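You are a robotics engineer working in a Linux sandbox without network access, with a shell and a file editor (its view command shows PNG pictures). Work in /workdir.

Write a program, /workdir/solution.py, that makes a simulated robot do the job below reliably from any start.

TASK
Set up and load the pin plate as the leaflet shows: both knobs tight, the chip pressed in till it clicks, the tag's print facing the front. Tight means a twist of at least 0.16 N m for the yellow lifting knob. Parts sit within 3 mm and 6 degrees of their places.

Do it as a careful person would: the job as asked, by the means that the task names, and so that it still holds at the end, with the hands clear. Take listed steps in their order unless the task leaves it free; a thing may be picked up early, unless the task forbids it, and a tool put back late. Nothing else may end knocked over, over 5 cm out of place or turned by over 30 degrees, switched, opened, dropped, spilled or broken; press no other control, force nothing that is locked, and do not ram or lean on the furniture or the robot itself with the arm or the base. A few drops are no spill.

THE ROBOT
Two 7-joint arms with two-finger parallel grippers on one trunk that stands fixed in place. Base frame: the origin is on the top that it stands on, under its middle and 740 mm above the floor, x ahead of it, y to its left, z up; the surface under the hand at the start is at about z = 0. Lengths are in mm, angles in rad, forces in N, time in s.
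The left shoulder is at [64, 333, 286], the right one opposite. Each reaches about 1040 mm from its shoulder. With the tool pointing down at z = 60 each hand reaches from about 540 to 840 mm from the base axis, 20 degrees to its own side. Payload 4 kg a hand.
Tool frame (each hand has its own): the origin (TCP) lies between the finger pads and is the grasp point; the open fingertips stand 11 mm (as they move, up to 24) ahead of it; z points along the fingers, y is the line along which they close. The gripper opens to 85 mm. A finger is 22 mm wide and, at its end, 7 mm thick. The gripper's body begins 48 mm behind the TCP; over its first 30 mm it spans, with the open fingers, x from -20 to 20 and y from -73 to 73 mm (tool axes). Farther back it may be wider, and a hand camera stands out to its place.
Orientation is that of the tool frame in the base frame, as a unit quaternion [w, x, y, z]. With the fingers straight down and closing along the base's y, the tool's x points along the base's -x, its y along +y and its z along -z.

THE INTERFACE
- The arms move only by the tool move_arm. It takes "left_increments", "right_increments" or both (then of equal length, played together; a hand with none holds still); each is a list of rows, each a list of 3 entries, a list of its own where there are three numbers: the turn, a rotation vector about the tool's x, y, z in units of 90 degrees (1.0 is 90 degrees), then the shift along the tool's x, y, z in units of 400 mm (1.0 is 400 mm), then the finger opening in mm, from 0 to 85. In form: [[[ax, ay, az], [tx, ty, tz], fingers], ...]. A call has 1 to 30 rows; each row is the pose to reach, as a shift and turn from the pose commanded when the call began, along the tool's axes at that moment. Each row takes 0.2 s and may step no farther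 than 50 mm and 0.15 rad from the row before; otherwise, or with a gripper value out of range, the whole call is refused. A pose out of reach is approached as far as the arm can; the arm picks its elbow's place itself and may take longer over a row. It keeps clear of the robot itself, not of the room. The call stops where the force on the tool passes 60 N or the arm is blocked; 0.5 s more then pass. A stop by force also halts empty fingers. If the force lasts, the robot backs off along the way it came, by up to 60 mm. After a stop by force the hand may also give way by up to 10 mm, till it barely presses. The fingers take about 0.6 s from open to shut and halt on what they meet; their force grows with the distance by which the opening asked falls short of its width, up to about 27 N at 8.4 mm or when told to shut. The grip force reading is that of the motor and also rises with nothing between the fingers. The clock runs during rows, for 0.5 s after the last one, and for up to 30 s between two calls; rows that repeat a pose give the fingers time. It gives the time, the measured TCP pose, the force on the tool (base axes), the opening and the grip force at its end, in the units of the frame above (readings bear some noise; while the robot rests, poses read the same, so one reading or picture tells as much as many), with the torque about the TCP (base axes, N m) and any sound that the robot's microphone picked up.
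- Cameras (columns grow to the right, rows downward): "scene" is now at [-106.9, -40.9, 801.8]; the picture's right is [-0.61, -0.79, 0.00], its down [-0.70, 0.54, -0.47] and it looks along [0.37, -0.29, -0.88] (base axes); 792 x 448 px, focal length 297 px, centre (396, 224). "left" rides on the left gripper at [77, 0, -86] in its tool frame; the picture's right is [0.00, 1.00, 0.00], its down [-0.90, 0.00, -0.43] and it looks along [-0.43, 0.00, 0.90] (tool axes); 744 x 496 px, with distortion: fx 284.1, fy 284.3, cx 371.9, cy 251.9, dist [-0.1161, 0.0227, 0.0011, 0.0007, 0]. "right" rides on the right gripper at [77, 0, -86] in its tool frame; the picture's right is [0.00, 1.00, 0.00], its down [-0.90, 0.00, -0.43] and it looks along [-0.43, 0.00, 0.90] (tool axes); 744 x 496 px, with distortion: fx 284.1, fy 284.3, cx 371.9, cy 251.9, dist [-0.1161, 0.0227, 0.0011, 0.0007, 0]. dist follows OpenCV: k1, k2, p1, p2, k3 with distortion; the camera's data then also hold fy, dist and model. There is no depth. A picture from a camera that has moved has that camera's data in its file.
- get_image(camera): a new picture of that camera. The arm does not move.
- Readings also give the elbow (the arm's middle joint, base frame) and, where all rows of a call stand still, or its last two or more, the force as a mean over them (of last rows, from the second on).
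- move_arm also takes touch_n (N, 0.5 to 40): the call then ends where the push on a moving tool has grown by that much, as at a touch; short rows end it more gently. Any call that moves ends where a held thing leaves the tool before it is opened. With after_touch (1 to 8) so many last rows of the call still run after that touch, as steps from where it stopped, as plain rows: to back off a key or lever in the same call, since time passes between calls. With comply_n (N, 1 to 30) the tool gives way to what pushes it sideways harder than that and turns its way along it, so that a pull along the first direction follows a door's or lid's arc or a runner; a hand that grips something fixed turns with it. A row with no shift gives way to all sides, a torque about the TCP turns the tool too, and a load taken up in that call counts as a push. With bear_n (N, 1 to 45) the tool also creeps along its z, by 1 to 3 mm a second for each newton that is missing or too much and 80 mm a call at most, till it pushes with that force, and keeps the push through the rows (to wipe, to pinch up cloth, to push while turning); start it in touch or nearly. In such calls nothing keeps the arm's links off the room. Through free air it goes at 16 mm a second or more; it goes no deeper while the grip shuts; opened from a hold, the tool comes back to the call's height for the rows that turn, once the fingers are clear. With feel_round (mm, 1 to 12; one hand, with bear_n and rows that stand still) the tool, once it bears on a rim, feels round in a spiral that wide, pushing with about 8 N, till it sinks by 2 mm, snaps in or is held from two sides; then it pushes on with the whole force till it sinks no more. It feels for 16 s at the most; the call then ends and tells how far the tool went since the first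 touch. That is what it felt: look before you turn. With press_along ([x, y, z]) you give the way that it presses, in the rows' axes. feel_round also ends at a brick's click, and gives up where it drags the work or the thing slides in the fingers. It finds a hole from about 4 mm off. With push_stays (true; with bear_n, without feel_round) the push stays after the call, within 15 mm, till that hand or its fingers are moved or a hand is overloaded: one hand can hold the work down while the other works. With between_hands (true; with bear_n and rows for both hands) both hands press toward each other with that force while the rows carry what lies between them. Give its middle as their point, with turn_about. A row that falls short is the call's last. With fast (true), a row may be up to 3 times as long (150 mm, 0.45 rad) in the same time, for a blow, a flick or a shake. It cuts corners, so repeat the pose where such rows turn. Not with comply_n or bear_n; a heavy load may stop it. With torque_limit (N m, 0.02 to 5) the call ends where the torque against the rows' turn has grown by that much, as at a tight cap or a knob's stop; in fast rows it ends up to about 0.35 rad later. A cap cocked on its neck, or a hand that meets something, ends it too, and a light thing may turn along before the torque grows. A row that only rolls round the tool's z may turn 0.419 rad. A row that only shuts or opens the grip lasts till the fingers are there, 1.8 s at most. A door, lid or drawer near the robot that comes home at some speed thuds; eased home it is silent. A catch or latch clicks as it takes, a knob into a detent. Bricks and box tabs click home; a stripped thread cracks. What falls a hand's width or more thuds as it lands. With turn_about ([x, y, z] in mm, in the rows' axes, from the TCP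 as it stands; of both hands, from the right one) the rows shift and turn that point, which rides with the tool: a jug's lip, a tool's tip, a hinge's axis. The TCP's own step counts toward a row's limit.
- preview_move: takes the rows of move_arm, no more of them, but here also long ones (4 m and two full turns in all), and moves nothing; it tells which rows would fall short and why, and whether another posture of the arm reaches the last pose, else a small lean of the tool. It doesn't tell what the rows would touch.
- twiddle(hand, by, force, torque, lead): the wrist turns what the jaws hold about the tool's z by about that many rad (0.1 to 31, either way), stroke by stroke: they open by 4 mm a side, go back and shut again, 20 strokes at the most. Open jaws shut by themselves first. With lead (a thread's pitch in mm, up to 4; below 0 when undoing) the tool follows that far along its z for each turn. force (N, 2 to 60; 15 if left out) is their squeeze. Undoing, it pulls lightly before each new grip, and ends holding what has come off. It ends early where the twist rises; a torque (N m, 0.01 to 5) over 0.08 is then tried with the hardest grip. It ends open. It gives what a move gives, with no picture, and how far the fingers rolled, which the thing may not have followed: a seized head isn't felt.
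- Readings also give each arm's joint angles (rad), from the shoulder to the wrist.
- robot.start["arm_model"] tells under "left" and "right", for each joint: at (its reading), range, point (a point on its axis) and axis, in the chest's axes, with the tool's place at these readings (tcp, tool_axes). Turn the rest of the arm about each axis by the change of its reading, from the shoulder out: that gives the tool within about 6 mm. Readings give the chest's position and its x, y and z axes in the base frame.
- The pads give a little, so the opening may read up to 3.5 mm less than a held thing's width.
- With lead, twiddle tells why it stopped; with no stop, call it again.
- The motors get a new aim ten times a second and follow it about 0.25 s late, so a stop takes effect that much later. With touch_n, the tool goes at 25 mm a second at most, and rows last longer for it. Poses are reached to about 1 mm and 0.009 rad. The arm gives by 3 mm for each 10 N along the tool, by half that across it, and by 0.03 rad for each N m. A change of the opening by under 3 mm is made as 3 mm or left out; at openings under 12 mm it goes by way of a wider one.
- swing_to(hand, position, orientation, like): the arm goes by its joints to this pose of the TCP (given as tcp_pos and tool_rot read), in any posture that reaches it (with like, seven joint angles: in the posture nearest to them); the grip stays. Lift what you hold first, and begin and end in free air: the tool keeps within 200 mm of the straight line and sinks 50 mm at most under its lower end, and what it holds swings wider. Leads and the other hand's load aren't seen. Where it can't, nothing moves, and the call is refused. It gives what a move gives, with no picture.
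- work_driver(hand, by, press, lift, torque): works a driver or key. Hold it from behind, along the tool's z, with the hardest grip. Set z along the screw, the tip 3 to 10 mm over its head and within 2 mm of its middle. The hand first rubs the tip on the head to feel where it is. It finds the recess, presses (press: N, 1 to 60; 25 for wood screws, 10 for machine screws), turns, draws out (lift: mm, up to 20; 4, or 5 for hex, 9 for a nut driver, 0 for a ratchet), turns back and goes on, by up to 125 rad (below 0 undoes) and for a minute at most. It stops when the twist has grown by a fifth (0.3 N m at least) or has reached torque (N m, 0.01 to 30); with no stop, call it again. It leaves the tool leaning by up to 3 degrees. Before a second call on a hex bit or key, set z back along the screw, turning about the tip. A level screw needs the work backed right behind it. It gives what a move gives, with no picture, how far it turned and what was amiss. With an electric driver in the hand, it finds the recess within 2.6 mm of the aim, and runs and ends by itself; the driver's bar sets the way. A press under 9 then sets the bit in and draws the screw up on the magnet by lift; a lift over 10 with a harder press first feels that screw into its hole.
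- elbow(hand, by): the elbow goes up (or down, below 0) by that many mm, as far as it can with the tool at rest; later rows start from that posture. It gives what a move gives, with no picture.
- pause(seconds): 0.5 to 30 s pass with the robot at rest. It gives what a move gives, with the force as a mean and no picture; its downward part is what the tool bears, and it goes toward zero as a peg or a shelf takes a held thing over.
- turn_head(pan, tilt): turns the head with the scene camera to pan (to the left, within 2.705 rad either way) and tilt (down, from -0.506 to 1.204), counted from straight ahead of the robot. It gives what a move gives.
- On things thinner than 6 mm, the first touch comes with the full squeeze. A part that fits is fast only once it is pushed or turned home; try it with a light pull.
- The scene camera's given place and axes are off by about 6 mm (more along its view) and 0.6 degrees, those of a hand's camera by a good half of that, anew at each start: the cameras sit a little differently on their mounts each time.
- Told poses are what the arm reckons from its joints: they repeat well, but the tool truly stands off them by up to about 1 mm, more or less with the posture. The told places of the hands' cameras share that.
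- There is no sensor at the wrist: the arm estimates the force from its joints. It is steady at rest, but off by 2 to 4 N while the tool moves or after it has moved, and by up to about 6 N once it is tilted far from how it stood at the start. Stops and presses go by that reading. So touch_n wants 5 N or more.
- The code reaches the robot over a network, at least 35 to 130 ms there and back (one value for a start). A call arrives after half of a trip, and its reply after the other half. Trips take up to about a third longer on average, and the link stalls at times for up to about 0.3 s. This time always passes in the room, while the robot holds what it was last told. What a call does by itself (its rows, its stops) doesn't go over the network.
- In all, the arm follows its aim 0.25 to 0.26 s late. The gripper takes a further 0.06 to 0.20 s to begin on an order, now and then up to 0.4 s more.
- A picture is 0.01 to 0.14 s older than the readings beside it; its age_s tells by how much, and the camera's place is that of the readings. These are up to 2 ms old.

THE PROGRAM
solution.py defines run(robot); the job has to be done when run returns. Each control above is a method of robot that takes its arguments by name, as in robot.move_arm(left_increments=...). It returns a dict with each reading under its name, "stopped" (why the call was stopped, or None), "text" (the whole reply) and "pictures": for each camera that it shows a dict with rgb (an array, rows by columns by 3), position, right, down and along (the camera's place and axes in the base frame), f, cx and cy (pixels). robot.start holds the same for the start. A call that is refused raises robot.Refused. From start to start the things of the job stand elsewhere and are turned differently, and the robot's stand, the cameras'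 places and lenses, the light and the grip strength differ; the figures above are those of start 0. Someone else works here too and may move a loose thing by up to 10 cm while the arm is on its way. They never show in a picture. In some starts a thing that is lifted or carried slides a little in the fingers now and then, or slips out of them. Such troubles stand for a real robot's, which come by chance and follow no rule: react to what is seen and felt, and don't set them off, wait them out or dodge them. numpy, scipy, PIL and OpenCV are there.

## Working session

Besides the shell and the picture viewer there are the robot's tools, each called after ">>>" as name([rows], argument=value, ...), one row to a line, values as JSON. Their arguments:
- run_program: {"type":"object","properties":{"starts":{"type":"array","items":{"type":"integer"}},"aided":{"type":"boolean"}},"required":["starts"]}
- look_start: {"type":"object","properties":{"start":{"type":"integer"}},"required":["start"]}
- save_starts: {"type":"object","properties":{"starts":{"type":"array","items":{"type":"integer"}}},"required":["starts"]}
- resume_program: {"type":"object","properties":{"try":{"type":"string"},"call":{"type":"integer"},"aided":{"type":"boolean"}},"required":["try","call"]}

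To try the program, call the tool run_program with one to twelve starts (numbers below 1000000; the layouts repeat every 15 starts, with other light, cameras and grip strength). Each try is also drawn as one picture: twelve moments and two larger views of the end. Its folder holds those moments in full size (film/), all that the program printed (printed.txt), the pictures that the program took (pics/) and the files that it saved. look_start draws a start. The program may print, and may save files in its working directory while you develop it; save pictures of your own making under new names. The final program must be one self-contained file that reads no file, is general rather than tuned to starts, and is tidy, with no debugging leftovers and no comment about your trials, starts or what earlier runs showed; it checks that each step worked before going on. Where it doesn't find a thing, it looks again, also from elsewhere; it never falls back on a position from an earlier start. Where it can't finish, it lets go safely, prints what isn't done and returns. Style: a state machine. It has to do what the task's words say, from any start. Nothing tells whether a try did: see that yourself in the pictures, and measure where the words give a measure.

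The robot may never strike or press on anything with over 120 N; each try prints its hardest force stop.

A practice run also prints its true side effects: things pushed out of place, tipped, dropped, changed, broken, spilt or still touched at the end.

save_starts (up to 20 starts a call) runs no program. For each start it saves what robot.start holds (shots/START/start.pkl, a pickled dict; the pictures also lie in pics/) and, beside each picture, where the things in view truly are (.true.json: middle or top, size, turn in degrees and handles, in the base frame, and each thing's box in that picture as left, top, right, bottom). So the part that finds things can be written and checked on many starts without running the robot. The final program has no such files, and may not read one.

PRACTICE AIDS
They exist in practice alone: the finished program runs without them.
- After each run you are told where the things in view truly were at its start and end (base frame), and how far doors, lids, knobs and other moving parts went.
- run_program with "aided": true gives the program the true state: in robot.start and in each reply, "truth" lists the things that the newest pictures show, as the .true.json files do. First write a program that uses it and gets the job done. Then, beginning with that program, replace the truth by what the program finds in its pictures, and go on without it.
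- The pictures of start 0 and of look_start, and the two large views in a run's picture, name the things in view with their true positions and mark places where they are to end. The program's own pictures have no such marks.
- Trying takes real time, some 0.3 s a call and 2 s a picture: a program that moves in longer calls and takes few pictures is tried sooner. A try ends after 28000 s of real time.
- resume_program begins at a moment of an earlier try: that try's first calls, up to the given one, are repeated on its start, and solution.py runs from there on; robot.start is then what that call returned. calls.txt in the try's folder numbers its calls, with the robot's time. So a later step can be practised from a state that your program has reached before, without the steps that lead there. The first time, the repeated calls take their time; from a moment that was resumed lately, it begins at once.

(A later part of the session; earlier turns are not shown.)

```bash
cd /workdir && cat src/42_plate.py src/44_parts.py src/46_bench.py
```

```text
# ------------------------------------------- finding the plate by its holes

def hole_score(view, points, step):
    """How much each point of a level grid looks like the middle of a hole."""
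    values, shown = view.sample(points)
    grey = values.mean(-1)
    inner = cv2.filter2D(grey, -1, ring_kernel((HOLE_RADIUS - 1.6) / step, HOLE_RADIUS / step))
    outer = cv2.filter2D(grey, -1, ring_kernel(HOLE_RADIUS / step, (HOLE_RADIUS + 1.6) / step))
    size = int(2 * (HOLE_RADIUS + 1.6) / step)
    return (outer - inner) / (outer + 10) * cv2.erode(shown.astype(np.uint8), np.ones((size, size), np.uint8))


def match_plate(view):
    """Searches a view for the plate's pattern of holes. Notes the holes that fit, and gives the plate or None."""
    points = grid(*WORK_AREA, 1.0, PLATE_TOP)
    found = points[tuple(peaks(hole_score(view, points, 1.0), 0.15, 5)[:70].T)]
    spots, model = found[:, :2] @ (1, 1j), PLATE_HOLES[:, :2] @ (1, 1j)
    first, second = np.array(list(itertools.permutations(range(len(model)), 2))).T
    spans = model[second] - model[first]
    most, plate = 11, None
    for a, b in itertools.combinations(spots[:30], 2):
        alike = np.abs(np.abs(spans) - abs(b - a)) < 0.06 * abs(b - a)
        if abs(b - a) < 90 or not alike.any():
            continue
        spin = (b - a) / spans[alike]
        origin = a - spin * model[first[alike]]
        apart = np.abs((origin[:, None] + spin[:, None] * model)[..., None] - spots)
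        fits = apart.min(-1) < 2.2
        best = fits.sum(-1).argmax()
        if fits[best].sum() > most:
            most = fits[best].sum()
            plate = Plate(vec(origin[best].real, origin[best].imag, 0), np.angle(spin[best]))
            view.holes = PLATE_HOLES[fits[best]], view.project(found[apart[best].argmin(-1)[fits[best]]])
    return plate


def spot_holes(view, plate, holes, search):
    """Those of the holes (x, y, z in the plate's frame) that the view shows, and their pixels."""
    step, margin = 0.4, 16
    half = search + margin * step
    patch = grid((-half, -half), (half, half), step, 0.0)
    seen, pixels = [], []
    for hole in holes:
        middle = plate.at(hole[:2], hole[2])
        sight = view.origin - middle
        if sight[2] < 0.5 * norm(sight):
            continue
        score = hole_score(view, middle + patch, step)[margin:-margin, margin:-margin]
        i, j = np.unravel_index(score.argmax(), score.shape)
        if score[i, j] > 0.15 and 0 < i < len(score) - 1 and 0 < j < len(score) - 1:
            shift = vec(summit(score[i - 1:i + 2, j]), summit(score[i, j - 1:j + 2]), 0) * step
            seen.append(hole)
            pixels.append(view.project(middle + patch[i + margin, j + margin] + shift))
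    return np.reshape(seen, (-1, 3)), np.reshape(pixels, (-1, 2))


def summit(three):
    """Where a parabola through three neighbouring values peaks."""
    return (three[0] - three[2]) / min(2 * (three[0] + three[2] - 2 * three[1]), -1e-9)


MOUNT_SPREAD = vec(3, 3, 5, 0.007, 0.007, 0.007)
POSTURE_SPREAD = vec(0.5, 0.5, 0.5, 0.001, 0.001, 0.001)
PIXEL_SPREAD = 0.2


def misfit(view, plate, error):
    view.correct(error)
    holes, pixels = view.holes
    return (view.project(plate.at(holes[:, :2], holes[:, 2])) - pixels).ravel() / PIXEL_SPREAD


def calibrate(views, plate, mounts):
    """Fits the plate and each hand camera's place on its mount to the holes spotted in the views."""
    views = [view for view in views if len(view.holes[0]) >= 4]

    def unpack(x):
        return Plate(x[:3], x[3]), dict(zip(SIDES, x[4:16].reshape(2, 6) * MOUNT_SPREAD)), x[16:].reshape(-1, 6)

    def residuals(x):
        plate, mounts, postures = unpack(x)
        fits = [misfit(view, plate, mounts[view.side] + own * POSTURE_SPREAD) for view, own in zip(views, postures)]
        return np.concatenate([soften(np.concatenate(fits)), x[4:], [x[2] / 1.0]])

    guess = [plate.origin, [plate.yaw], *(mounts[side] / MOUNT_SPREAD for side in SIDES), np.zeros(6 * len(views))]
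    return unpack(least_squares(residuals, np.concatenate(guess), x_scale="jac", max_nfev=40).x)[:2]


def soften(residuals):
    """Lets far-off residuals count for little in a least-squares fit."""
    return np.sign(residuals) * np.sqrt(4 * np.log1p(residuals ** 2 / 4))


def settle(view, plate, mount):
    """Places a view's camera by its mount and, where it shows enough holes, by those."""
    own = np.zeros(6)
    if len(view.holes[0]) >= 4:
        own = least_squares(lambda x: np.r_[soften(misfit(view, plate, mount + x * POSTURE_SPREAD)), x], own).x
    view.correct(mount + own * POSTURE_SPREAD)


# ----------------------------------------- finding parts by their outlines

# How well an outline has to agree for a part to have stayed where it was put, to be seen, and to be certain.
STAYED, SEEN, CERTAIN = 0.21, 0.33, 0.42
COLOURS = {
    PIN: lambda red, blue, light: light < -0.55,
    TAG: lambda red, blue, light: (red < -0.28) & (blue < 0.18),
    CHIP: lambda red, blue, light: (blue > 0.47) & (light > -0.9),
    KNOB: lambda red, blue, light: (blue < -0.3) & (blue < -0.5 - 1.8 * red),
    BRASS: lambda red, blue, light: (blue < -0.2) & (blue > -0.65 - 1.8 * red),
    ALUMINIUM: lambda red, blue, light: (red < -0.1) & (blue > 0.15) & (blue < 0.45) & (light > -0.6),
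}


def in_sight(points, eye, parts, margin):
    """Whether the line from each point to `eye` misses all the parts by a margin."""
    line = points + np.multiply.outer(np.arange(0, 140, 5), unit(eye - points))
    hidden = np.zeros(points.shape[:-1], bool)
    for part in parts:
        hidden |= part.contains(line, margin).any(0)
    return ~hidden


def outline(part, eye, plate):
    """The ends (n, 2, 3) of short pieces of the part's edges, as far as they are in sight from `eye`."""
    kind = part.kind
    if kind is TAG:
        corners = np.array(list(itertools.product((-kind.radius, kind.radius), (-TAG_WIDTH / 2, TAG_WIDTH / 2), (0, kind.length))))
        lines = [(a, b) for a, b in itertools.combinations(corners, 2) if (a != b).sum() == 1]
        chains = []
    else:
        x, y, _ = (eye - part.foot) @ part.frame
        aside = np.arccos(min(kind.radius / max(np.hypot(x, y), 1e-6), 1))
        lines = [(r * out + z * UP, next_r * out + next_z * UP)
                 for out in level(np.arctan2(y, x) + vec(-aside, aside))
                 for (z, r), (next_z, next_r) in zip(kind.profile, kind.profile[1:]) if next_z > z]
        chains = [r * level(np.linspace(0, 2 * np.pi, 25)) + z * UP for z, r in kind.profile]
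    chains += [np.linspace(a, b, int(norm(b - a) / 3) + 2) for a, b in lines]
    ends = part.foot + np.concatenate([np.stack([chain[:-1], chain[1:]], 1) for chain in chains]) @ part.frame.T
    middles = ends.mean(1)
    sight = middles + unit(eye - middles) * vec(1.5, 3, 5, 8, 12, 18, 25, 35)[:, None, None]
    return ends[~part.contains(sight, -0.35).any(0) & (middles[:, 2] > plate.floor(middles) - 2)]


def blanked(view, parts, plate):
    """A copy of the view in which these parts are blanked out."""
    cover = np.zeros_like(view.free)
    for part in parts:
        pixels = view.project(outline(part, view.origin, plate)).reshape(-1, 2)
        if len(pixels) and unit(part.middle - view.origin) @ view.axes[:, 2] > 0.4:
            cv2.fillConvexPoly(cover, cv2.convexHull(pixels.round().astype(np.int32)), 1)
    rest = copy.copy(view)
    rest.free = view.free * (1 - cv2.dilate(cover, np.ones((5, 5), np.uint8)))
    rest.edges, rest.tints = view.edges * rest.free[..., None], view.tints
    return rest


def agreement(part, views, plate, motions=np.zeros((1, 6))):
    """How well (up to 1) the part's outline lies on edges in the views,
    after each small motion: a shift, and a turn about its middle."""
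    total, weight = np.zeros(len(motions)), 30.0
    for view in views:
        u, v = view.project(part.middle)
        if not (0 < u < view.free.shape[1] and 0 < v < view.free.shape[0]):
            continue
        ends = outline(part, view.origin, plate)
        if not len(ends):
            continue
        middles = ends.mean(1)
        pixels = view.project(middles)
        du, dv = (view.project(ends[:, 1]) - view.project(ends[:, 0])).T
        length = np.hypot(du, dv) + 1e-6
        flows = [*np.eye(3), *(np.cross(axis, middles - part.middle) for axis in np.eye(3))]
        slopes = np.stack([view.project(middles + 0.01 * flow) - pixels for flow in flows]) / 0.01
        edges = cv2.remap(view.edges, (pixels + np.tensordot(motions, slopes, 1)).astype(np.float32), None, cv2.INTER_LINEAR)
        total += edges[..., 0] @ ((dv ** 2 - du ** 2) / length) - edges[..., 1] @ (2 * du * dv / length)
        weight += length @ view.sample(middles[None])[1][0]
    return total / weight


def fit(part, views, plate, shifts, spin=np.zeros(3), passes=2):
    """Moves a part till its outline suits the views best: either way along each of the
    vectors `shifts`, and by the turn `spin`. Gives the part, and its agreement."""
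    ways = np.array([(*shift, 0, 0, 0) for shift in shifts] + [(0, 0, 0, *spin)], float)
    step = min(1.3 * norm(view.origin - part.middle) / view.focal[0] for view in views)
    for last in np.arange(passes) == 1:
        counts = np.ceil((norm(ways[:, :3]) + norm(ways[:, 3:]) * part.kind.length / 2) / step).astype(int)
        shares = itertools.product(*(np.arange(-count, count + 1) / max(count, 1) for count in counts))
        motions = np.array(list(shares)) @ ways
        scores = agreement(part, views, plate, motions)
        weights = np.maximum(scores - scores.max() + 0.08 * last + 1e-9, 0)
        part = part.moved(*np.average(motions, 0, weights).reshape(2, 3))
        ways, step = 2.5 * ways / np.maximum(counts, 2.5)[:, None], step / 2.5
    return part, scores.max()


def fit_resting(part, views, plate, reach, passes=2):
    """Fits a part that may slide and turn on the top that it rests on."""
    round_from_above = part.kind is not TAG and part.on_end and not part.leaning
    return fit(part, views, plate, reach * np.eye(3)[:2], UP * (0.0 if round_from_above else 0.13), passes)


def resting(kind, lying):
    """The ways that a part can rest on a flat top: the height of its middle, and its frames."""
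    ends = (0.0, np.pi) if len(kind.profile) > 2 else (0.0,)
    headings = np.arange(0, np.pi, np.pi / 12) if lying or kind is TAG else (0.0,)
    frames = [about(2, heading) @ about(1, end - lying * np.pi / 2) for heading in headings for end in ends]
    return kind.radius if lying else kind.length / 2, frames


def share(views, points, colour):
    """Of the views that show each point, the share in which it has a colour."""
    votes, count = 0.0, 0.0
    for view in views:
        tints, shown = view.sample(points, view.tints)
        votes, count = votes + shown * colour(*np.moveaxis(tints, -1, 0)), count + shown
    return (votes / np.maximum(count, 2)).astype(np.float32)


def seeds(kind, height, views, plate, bench):
    """Places where the middle of such a part may be at this height over the floor, the likeliest first."""
    points = bench.points + (plate.floor(bench.points) + height)[..., None] * UP
    votes = share(views, points + max(height - 5, 0) * UP, COLOURS[kind])
    core = cv2.blur(votes, (max(int(kind.radius / MAP_STEP), 2),) * 2)
    rank = core + cv2.GaussianBlur(votes, (0, 0), 6 / MAP_STEP) - 0.5 * cv2.GaussianBlur(votes, (0, 0), 30 / MAP_STEP)
    rank[(core < 0.55) | ~bench.open] = 0
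    while rank.max() > 0:
        i, j = np.unravel_index(rank.argmax(), rank.shape)
        cv2.circle(rank, (int(j), int(i)), int(13 / MAP_STEP), 0, -1)
        yield points[i, j]


def overlap(a, b):
    return a.contains(b.balls()[:, :3], 0.5 * b.kind.radius).any()


def best_pose(kind, spot, views, plate, postures):
    """The resting pose near a spot that suits the views best, and its agreement."""
    finds = []
    for height, frames in (resting(kind, lying) for lying in postures):
        middle = vec(*spot[:2], plate.floor(spot) + height)
        finds += [fit(Part(kind, middle - frame[:, 2] * kind.length / 2, frame), views, plate, 9 * np.eye(3)[:2], passes=1)
                  for frame in frames]
    return max(finds, key=lambda find: find[1])


def search(kind, count, views, plate, bench, known):
    """Up to `count` parts of a kind that rest on the bench, the plate or a rack, besides those known."""
    views, finds = [blanked(view, known, plate) for view in views], []
    for lying, most in ((False, 400), (True, 100)):
        for seed in itertools.islice(seeds(kind, resting(kind, lying)[0], views, plate, bench), most):
            certain = [part for part, score in finds if score > CERTAIN]
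            if len(certain) >= count:
                break
            if any(part.contains(seed, 4) for part in known + certain):
                continue
            part, score = best_pose(kind, seed, views, plate, [lying])
            if score > 0.75 * SEEN and not any(overlap(other, part) for other in known + certain):
                finds.append(fit_resting(best_pose(kind, part.middle, views, plate, [False, True])[0], views, plate, 2))
    parts = []
    for part, score in sorted(finds, key=lambda find: -find[1]):
        if score > SEEN and len(parts) < count and not any(overlap(other, part) for other in known + parts):
            parts.append(part)
    return parts


def lettering(tag, views):
    """How plainly the tag's front shows a line of white print under its head; 0 if that face is out of sight."""
    y, z = np.meshgrid(np.arange(-15, 15.5), vec(29.5, 35, 38, 43.5))
    points = tag.foot + np.stack([np.full_like(y, TAG.radius), y, z], -1) @ tag.frame.T
    contrasts = []
    for view in views:
        tints, shown = view.sample(points, view.tints)
        green = COLOURS[TAG](*np.moveaxis(tints, -1, 0))
        if unit(view.origin - tag.middle) @ tag.frame[:, 0] > 0.2 and shown.all() and green[[0, -1]].mean() > 0.6:
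            contrasts.append((tints[..., 0] + tints[..., 2]).mean(-1) @ vec(-0.5, 0.5, 0.5, -0.5))
    return np.mean(contrasts) if contrasts else 0.0


def read_tag(tag, views):
    """The tag with its frame set by its print, as far as the views show that."""
    turns = [about(2, a) @ about(0, b) for a in (0, np.pi) for b in np.arange(4) * np.pi / 2]
    variants = [tag.moved(np.zeros(3), tag.frame @ turn_of(t)) for t in turns]
    scores = [lettering(variant, views) for variant in variants]
    if max(scores) > max(scores[0], 0.03) + 0.05:
        return variants[np.argmax(scores)]
    return variants[4] if tag.frame[2, 0] > 0.9 and scores[0] < 0.05 else tag


# ------------------------------------------------ the bench and the leaflet

MAP_STEP = 2.0
LEAFLET_LEAN, LEAFLET_LENGTH = np.radians(27), 320.0


def wooden(red, blue, light):
    return (np.abs(red) < 0.09) & (np.abs(blue) < 0.14) & (light > -0.8)


def leaflet_box(edge, yaw, half_width):
    """The leaflet as a box that leans back from the middle of its lower edge."""
    axes = about(2, yaw) @ about(1, -LEAFLET_LEAN)
    return edge + axes @ vec(-70, 0, LEAFLET_LENGTH / 2), (70, half_width, LEAFLET_LENGTH / 2), axes


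class Bench:
    """A map of the bench top: where a part may be, where it is bare, and where the leaflet stands."""

    def __init__(self, views, plate, columns):
        self.points = grid(*WORK_AREA, MAP_STEP, plate.origin[2])
        wood = share(views, self.points, wooden)
        top = np.zeros(wood.shape, np.uint8)
        solid = cv2.erode((wood > 0.4).astype(np.uint8), np.ones((3, 3), np.uint8))
        cv2.fillConvexPoly(top, cv2.convexHull(cv2.findNonZero(solid)), 1)
        self.open = top > 0
        for column in columns:
            self.open &= norm(self.points[..., :2] - column[:2]) > 48
        self.leaflet = self._find_leaflet(wood > 0.15)
        if self.leaflet:
            edge, yaw, half_width = self.leaflet
            local = (self.points - edge) @ about(2, yaw)
            self.open &= (local[..., 0] > 0) | (np.abs(local[..., 1]) > half_width)
        bare = np.pad((wood > 0.4) & self.open, 1).astype(np.uint8)
        self.room = MAP_STEP * cv2.distanceTransform(cv2.medianBlur(bare, 5) * np.pad(top, 1), cv2.DIST_L2, 5)[1:-1, 1:-1]

    def _find_leaflet(self, wood):
        """The longest straight border with wood before it and none behind: its middle, yaw and half length."""
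        middle = self.points[0, wood.shape[1] // 2]
        best = 200.0, None
        for yaw in np.radians(np.arange(-20, 20.5, 0.5)):
            strip = middle + grid((0, -600), (220, 600), MAP_STEP, 0.0) @ about(2, yaw).T
            cells = np.moveaxis((strip[..., :2] - WORK_AREA[0]) / MAP_STEP, -1, 0)
            seen = map_coordinates(wood.astype(np.float32), cells, order=1, cval=1.0)
            border = (seen[4:] - seen[:-4]) * (cells[0, :-4] > 0)
            row = border.sum(-1).argmax()
            if MAP_STEP * border[row].sum() > best[0]:
                runs, _ = label(cv2.blur(seen[max(row - 3, 0)][None], (5, 1))[0] < 0.5)
                along = strip[row + 2, runs == np.bincount(runs, border[row] * (runs > 0)).argmax()]
                best = MAP_STEP * border[row].sum(), (along.mean(0), yaw, norm(along[-1] - along[0]) / 2 + 8)
        return best[1]

    def bare_spots(self, parts):
        """Roomy places, well apart, to set a part down on."""
        room = self.room.copy()
        for part in parts:
            room = np.minimum(room, norm(self.points[..., :2] - part.middle[:2]) - part.kind.length / 2).astype(np.float32)
        spots = []
        while room.max() > 38:
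            i, j = np.unravel_index(room.argmax(), room.shape)
            cv2.circle(room, (int(j), int(i)), int(70 / MAP_STEP), 0, -1)
            spots.append(self.points[i, j])
        return spots
```

```bash
cd /workdir && cat src/50_cell.py
```

```text
# ------------------------------------------- the robot, and what it knows

CAMERA = vec(77, 0, -86)
# A camera's place, and the tool's heading and lean in degrees.
PARKING = {"right": ((120, -770, 420), 270, 0), "left": ((330, 400, 420), 180, 0)}
LOOKOUTS = {
    "right": (((80, -660, 400), 180, 5), ((50, -570, 380), 250, 0), ((340, -400, 330), 350, 0),
              ((350, -230, 330), 20, -10), ((330, -480, 250), 300, -10), ((290, -700, 390), 330, 0)),
    "left": (((130, -110, 380), 180, 5), ((230, -280, 300), 230, 20), ((310, -60, 390), 330, 5)),
}
LEANS = np.radians(np.arange(-180, 180, 11.25))
STROKE = np.pi


@dataclass
class Station:
    """A tool pose at a part or its place, and the posture that is `rise` above it."""
    cost: float
    hand: Hand
    pos: np.ndarray
    axes: np.ndarray
    rise: float
    above: np.ndarray

    def cost_from(self, q):
        return self.cost + travel_cost(q, self.above)

    def resembles(self, other):
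        return self.hand is other.hand and norm(self.pos - other.pos) < 25 and np.trace(self.axes.T @ other.axes) > 2.85


@dataclass
class Transfer:
    """One hand's way to take a part to a goal in one grip."""
    cost: float
    part: Part
    goal: Goal
    grasp: Grasp
    opening: float
    pick: Station
    place: Station
    setbacks: int = 0

    @property
    def gripped(self):
        return max(self.grasp.width - 4, 1) < self.pick.hand.opening < self.grasp.width + 2.5


class Cell:
    """The two arms, and the room as last seen."""

    def __init__(self, robot):
        self.readings = dict(robot.start)
        self.hands = {side: Hand(robot, self.readings, side) for side in SIDES}
        self.mounts = {side: np.zeros(6) for side in SIDES}
        self.plate, self.bench = None, None
        self.parts, self.shunned, self.holds = [], [], {}
        self.random = np.random.default_rng(0)
        self.parking = {side: self.viewpoint(hand, *PARKING[side], alone=True) for side, hand in self.hands.items()}

    def partner(self, hand):
        return self.hands[SIDES[1 - SIDES.index(hand.side)]]

    @property
    def travel_height(self):
        return max([60.0] + [part.span[1] for part in self.parts]) + 18

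    def planner(self, hand, without=None, other=None):
        """A planner for one arm, with the other arm in the posture `other`."""
        columns, fixtures, things = Obstacles(), Obstacles(), Obstacles()
        for shoulder in (each.arm.shoulder for each in self.hands.values()):
            columns.capsule(shoulder * (1, 1, 0), shoulder, COLUMN_RADIUS)
        fixtures.box((70, 0, -50), (360, 1000, 50), np.eye(3))
        # The robot's mast and head, the wall, and the neighbouring job.
        things.post((0, 0), 52, 85)
        things.box((15, 0, 95), (68, 35, 22), np.eye(3))
        things.capsule((0, 0, 100), (-150, 0, 740), 35)
        things.capsule((-130, 0, 790), (-130, 0, 790), 110)
        things.box((-390, 0, 500), (100, 1500, 1000), np.eye(3))
        things.box((70, 600, 0), (360, 600 - WORK_AREA[1][1], 150), np.eye(3))
        # Until the leaflet is found, the whole back of the bench is kept clear for it.
        things.box(*leaflet_box(*(self.bench and self.bench.leaflet or (vec(30, -400, 0), 0.0, 500))))
        if self.plate:
            blocks = [((0, 0), PLATE_HALF, PLATE_TOP), ((0, 0), (10, 182), 8)]
            blocks += [(stud, (4, 4), STUD_TOP) for stud in STUDS]
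            blocks += [(rack, half, top) for rack in RACKS for half, top in ((RACK_HALF, RACK_TOP), ((9, 52), 8))]
            for middle, half, top in blocks:
                fixtures.box(self.plate.at(middle, 0), (*half, top), about(2, self.plate.yaw))
        for part in self.parts:
            if part is not without:
                part.block(things)
        if other is not None:
            for capsule in self.partner(hand).capsules(other):
                things.capsule(*capsule)
        return Planner(hand.arm, columns, fixtures, things, self.travel_height)

    # ---- going places

    def go(self, hand, q, balls, load=None):
        planner = self.planner(hand, load, self.partner(hand).joints)
        path = load and planner.path(hand.joints, q, balls, True) or planner.path(hand.joints, q, balls, False)
        if not path:
            raise Setback(f"the {hand.side} arm has no clear way")
        for posture in path:
            hand.swing(posture)

    def viewpoint(self, hand, camera, heading, lean, alone=False):
        """A posture that has the hand's camera at a place, or None."""
        axes = tool_axes(np.radians(heading + vec(-10, 0, 10)), np.radians(np.full(3, lean)))
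        planner = self.planner(hand, other=None if alone else self.partner(hand).joints)
        cost, _, q = planner.postures(vec(*camera) - axes @ CAMERA, axes, hand_balls(85))
        return q[np.argmin(cost + travel_cost(q, hand.joints))] if len(cost) else None

    def park(self, hand):
        q = self.parking[hand.side]
        if norm(hand.arm.forward(q)[0][7] - hand.pos) > 10:
            self.go(hand, q, hand_balls(hand.opening))

    def arrive(self, station, opening):
        """Brings an empty hand over a station, with the other arm out of the way."""
        hand = station.hand
        self.park(self.partner(hand))
        hand.grip(opening)
        self.go(hand, station.above, hand_balls(opening))

    # ---- looking

    def picture(self, hand):
        """A view with its camera where the arm reckons it, so that what it shows is right for that arm."""
        return View(hand.call("get_image", camera=hand.side)["pictures"][hand.side], hand, self.mounts[hand.side])

    def anchor(self, view):
        """Places a view's camera by those of the plate's holes that no part hides."""
        holes = self.plate.at(PLATE_HOLES[:, :2], PLATE_HOLES[:, 2])
        view.holes = spot_holes(view, self.plate, PLATE_HOLES[in_sight(holes, view.origin, self.parts, 7)], 3.0)
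        settle(view, self.plate, self.mounts[view.side])
        return view

    def bias(self, hand, point):
        """How far the arm's own reckoning of a point on the plate is off, as its camera shows."""
        view = self.picture(hand)
        origin, axes = view.origin, view.axes
        self.anchor(view)
        return origin + axes @ view.axes.T @ (point - view.origin) - point

    def look_around(self, stray, focus):
        """Views of the whole work area, from places up to `stray` away
        from the usual lookouts, and from close around `focus` if it is given."""
        views = []
        for side, first in zip(SIDES, (0, 45)):
            hand = self.hands[side]
            self.park(self.partner(hand))
            hand.grip(85)
            headings = range(first, 360, 90) if focus is not None else ()
            close = [(vec(*focus[:2], 220) + 85 * level(np.radians(heading)), heading, 0) for heading in headings]
            for camera, heading, lean in [*LOOKOUTS[side], *close]:
                away = stray * self.random.uniform(-1, 1, (6, 4)) * np.linspace(1, 0, 6)[:, None]
                options = (self.viewpoint(hand, camera + off[:3] * (1, 1, 0.4), heading + 0.6 * off[3], lean) for off in away)
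                q = next((q for q in options if q is not None), None)
                if q is not None:
                    self.go(hand, q, hand_balls(85))
                    views.append(self.picture(hand))
        if not self.plate:
            self._find_plate(views)
        for view in views:
            view.correct(self.mounts[view.side])
            self.anchor(view)
        self.bench = Bench(views, self.plate, [np.zeros(3), self.hands["right"].arm.root])
        return views

    def _find_plate(self, views):
        matches = [(match_plate(view), len(view.holes[0])) for view in views]
        plate, holes = max(matches, key=lambda match: match[1], default=(None, 0))
        if not holes:
            raise Setback("the plate is not in sight")
        plate, mounts = calibrate(views, plate, self.mounts)
        for view in views:
            view.correct(mounts[view.side])
            view.holes = spot_holes(view, plate, PLATE_HOLES, 3.0)
        if min(sum(len(view.holes[0]) for view in views if view.side == side) for side in SIDES) < 30:
            raise Setback("too few of the plate's holes are in sight")
        self.plate, self.mounts = calibrate(views, plate, mounts)

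    # ---- planning the work

    def stations(self, hand, part, pos, axes, balls, rise, roll=0.0):
        """The ways to have a hand at any of these poses at a part, with the other arm parked.
        Those that resemble one which has failed cost more."""
        planner = self.planner(hand, part, self.parking[self.partner(hand).side])
        stations = [Station(cost, hand, pos[pose], axes[pose], rise, q)
                    for cost, pose, q in zip(*planner.postures(pos, axes, balls, rise, roll))]
        for station in stations:
            station.cost += 3 * sum(station.resembles(other) for other in self.shunned)
        return stations

    def tip_station(self, part, point, width, opening, leans=(0.0,), roll=0.0):
        """The easiest way to bring either hand's fingertips, as they stand at `width`, down to a point at a part."""
        options = []
        for hand, lean in itertools.product(self.hands.values(), leans):
            axes = tool_axes(HEADINGS, np.full(len(HEADINGS), lean))
            pos = point - axes @ vec(-PAD_HALF_WIDTH * np.sign(lean), 0, fingertip(width))
            for station in self.stations(hand, part, pos, axes, hand_balls(opening), self.travel_height + 4 - point[2], roll):
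                options.append((station.cost_from(hand.joints) + 4 * abs(lean), station))
        if not options:
            raise Setback(f"neither hand can get at the {part.kind.name}")
        return min(options, key=lambda option: option[0])[1]

    def holding(self, hand, without, grasp, opening, spot, roll=0.0):
        """The stations at which a hand would hold a part at a spot. They are kept in `holds` till the room changes."""
        key = hand, without, opening, roll, *np.r_[grasp.part.foot, grasp.part.frame.flat, spot.foot, spot.frame.flat].round(2)
        if key not in self.holds:
            balls = np.r_[hand_balls(opening), hand_balls(grasp.width)]
            lowest = (spot.balls()[:, 2] - spot.balls()[:, 3]).min()
            self.holds[key] = self.stations(hand, without, *grasp.poses(spot), balls, self.travel_height + 2 - lowest, roll)
        return self.holds[key]

    def grasps(self, part, goal, cramped):
        """The holds that suit a part both where it is and at a goal."""
        stands = (part, self.plate.floor(part.middle)), (goal.entry if goal.screwed else goal.place, goal.ground)
        if part.leaning and goal.depth > 5:
            return []
        # A tag that stands is taken by its faces, one that lies by its edges.
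        headings = (0.0,) if part.kind is not TAG else vec(0, np.pi) + np.pi / 2 * (abs(part.frame[2, 0]) < 0.7)
        frames = [tool_axes(heading, lean).T for lean in ([0.0] if goal.screwed else LEANS) for heading in headings]
        if cramped and not part.on_end:
            frames += [tool_axes(0.0, lean).T @ about(0, end) for lean in LEANS for end in (-np.pi / 2, np.pi / 2)]
        return [grasp for frame in frames for grasp in make_grasps(part.kind, frame, stands, cramped)]

    def plan(self, parts, goal, cramped=False):
        """The easiest transfer of any of these parts to a goal in one grip, or None."""
        offers = []
        for part in parts:
            for grasp, play in itertools.product(self.grasps(part, goal, cramped), (12, 6, 4) if cramped else (12, 6)):
                leans = vec(*(grasp.poses(spot)[1][0, 2, 0] for spot in (part, goal.entry)))
                handicap = 0.6 * np.abs(leans).sum() + 1.5 * max(-leans[0], 0) + 0.15 * grasp.shy + 0.15 * (12 - play)
                offers += [(handicap, part, grasp, grasp.width + play, hand) for hand in self.hands.values()]
        best, least = None, np.inf
        for handicap, part, grasp, opening, hand in sorted(offers, key=lambda offer: offer[0]):
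            if handicap + 0.5 > least:
                break
            if len(parts) == 1 and not self.holding(hand, part, grasp, opening, part):
                continue
            in_the_way = part if norm(part.middle - goal.place.middle) < 100 else None
            places = self.holding(hand, in_the_way, grasp, opening, goal.entry, goal.screwed * STROKE / 2)
            hopeful = places and handicap + 0.5 + min(place.cost for place in places) < least
            picks = hopeful and self.holding(hand, part, grasp, opening, part)
            if not picks:
                continue
            costs = (np.array([pick.cost_from(hand.joints) for pick in picks])[:, None] + [place.cost for place in places] + handicap
                     + travel_cost(np.array([pick.above for pick in picks])[:, None], np.array([place.above for place in places])))
            if costs.min() < least:
                i, j = np.unravel_index(costs.argmin(), costs.shape)
                best, least = Transfer(costs.min(), part, goal, grasp, opening, picks[i], places[j]), costs.min()
        return best

    def halts(self, part, upright):
        """Free places where a part can be left, upright or on its side: in a rack, or on the bench, well in reach."""
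        kind, root = part.kind, self.hands["right"].arm.root
        others = [other for other in self.parts if other is not part]
        for rack in rack_places(self.plate):
            if rack.place.kind is kind and not any(overlap(rack.place, other) for other in others):
                if upright:
                    yield rack
                elif kind is TAG:
                    yield from (Goal(0, rack.place.moved(UP, side * rack.place.frame[:, 0]), rack.ground) for side in (-np.pi / 2, np.pi / 2))
        if upright and kind is TAG:
            return
        tipped = about(1, -np.copysign(np.pi / 2, part.frame[2, 0]))
        frames, height = ([np.eye(3)], kind.length / 2) if upright else (about(2, np.arange(4) * np.pi / 2) @ tipped, kind.radius)
        spots = sorted(self.bench.bare_spots(others), key=lambda spot: abs(norm(spot - root) - 330) + 0.6 * abs(spot[0] - 260))
        for spot, frame in itertools.product(spots[:6], frames):
            yield Goal(0, Part(kind, spot + height * UP - frame[:, 2] * kind.length / 2, frame), spot[2])

    @contextmanager
    def supposing(self, part, *instead):
        """Lets plans be made as if the part were elsewhere, or gone."""
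        kept = self.parts, self.holds
        self.parts, self.holds = [other for other in self.parts if other is not part] + list(instead), {}
        try:
            yield
        finally:
            self.parts, self.holds = kept

    def relay(self, part, goal):
        """The first of up to three transfers that bring a part to a goal, or None."""
        def leads_on(halt, goals):
            with self.supposing(part, halt.place):
                return any(self.plan([halt.place], onward) for onward in goals)

        stands = list(itertools.islice((halt for halt in self.halts(part, True) if leads_on(halt, [goal])), 4))
        sides = list(self.halts(part, False)) if stands else []
        for cramped, halt in itertools.product((False, True), stands + sides):
            first = self.plan([part], halt, cramped)
            if first and (halt in stands or leads_on(halt, [goal, *stands])):
                return first
        return None

    def make_room(self, part, goal, movable):
        """A transfer that takes away one of the `movable` parts which keeps the fingers from this one, or None."""
        near = sorted(movable, key=lambda other: norm(other.middle - part.middle) - other.kind.radius)
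        for other in [other for other in near if other is not part and norm(other.middle - part.middle) < 90][:4]:
            with self.supposing(other):
                helps = self.relay(part, goal)
            for halt in self.halts(other, True) if helps else ():
                transfer = norm(halt.place.middle - part.middle) > 100 and self.plan([other], halt)
                if transfer:
                    return transfer
        return None
```

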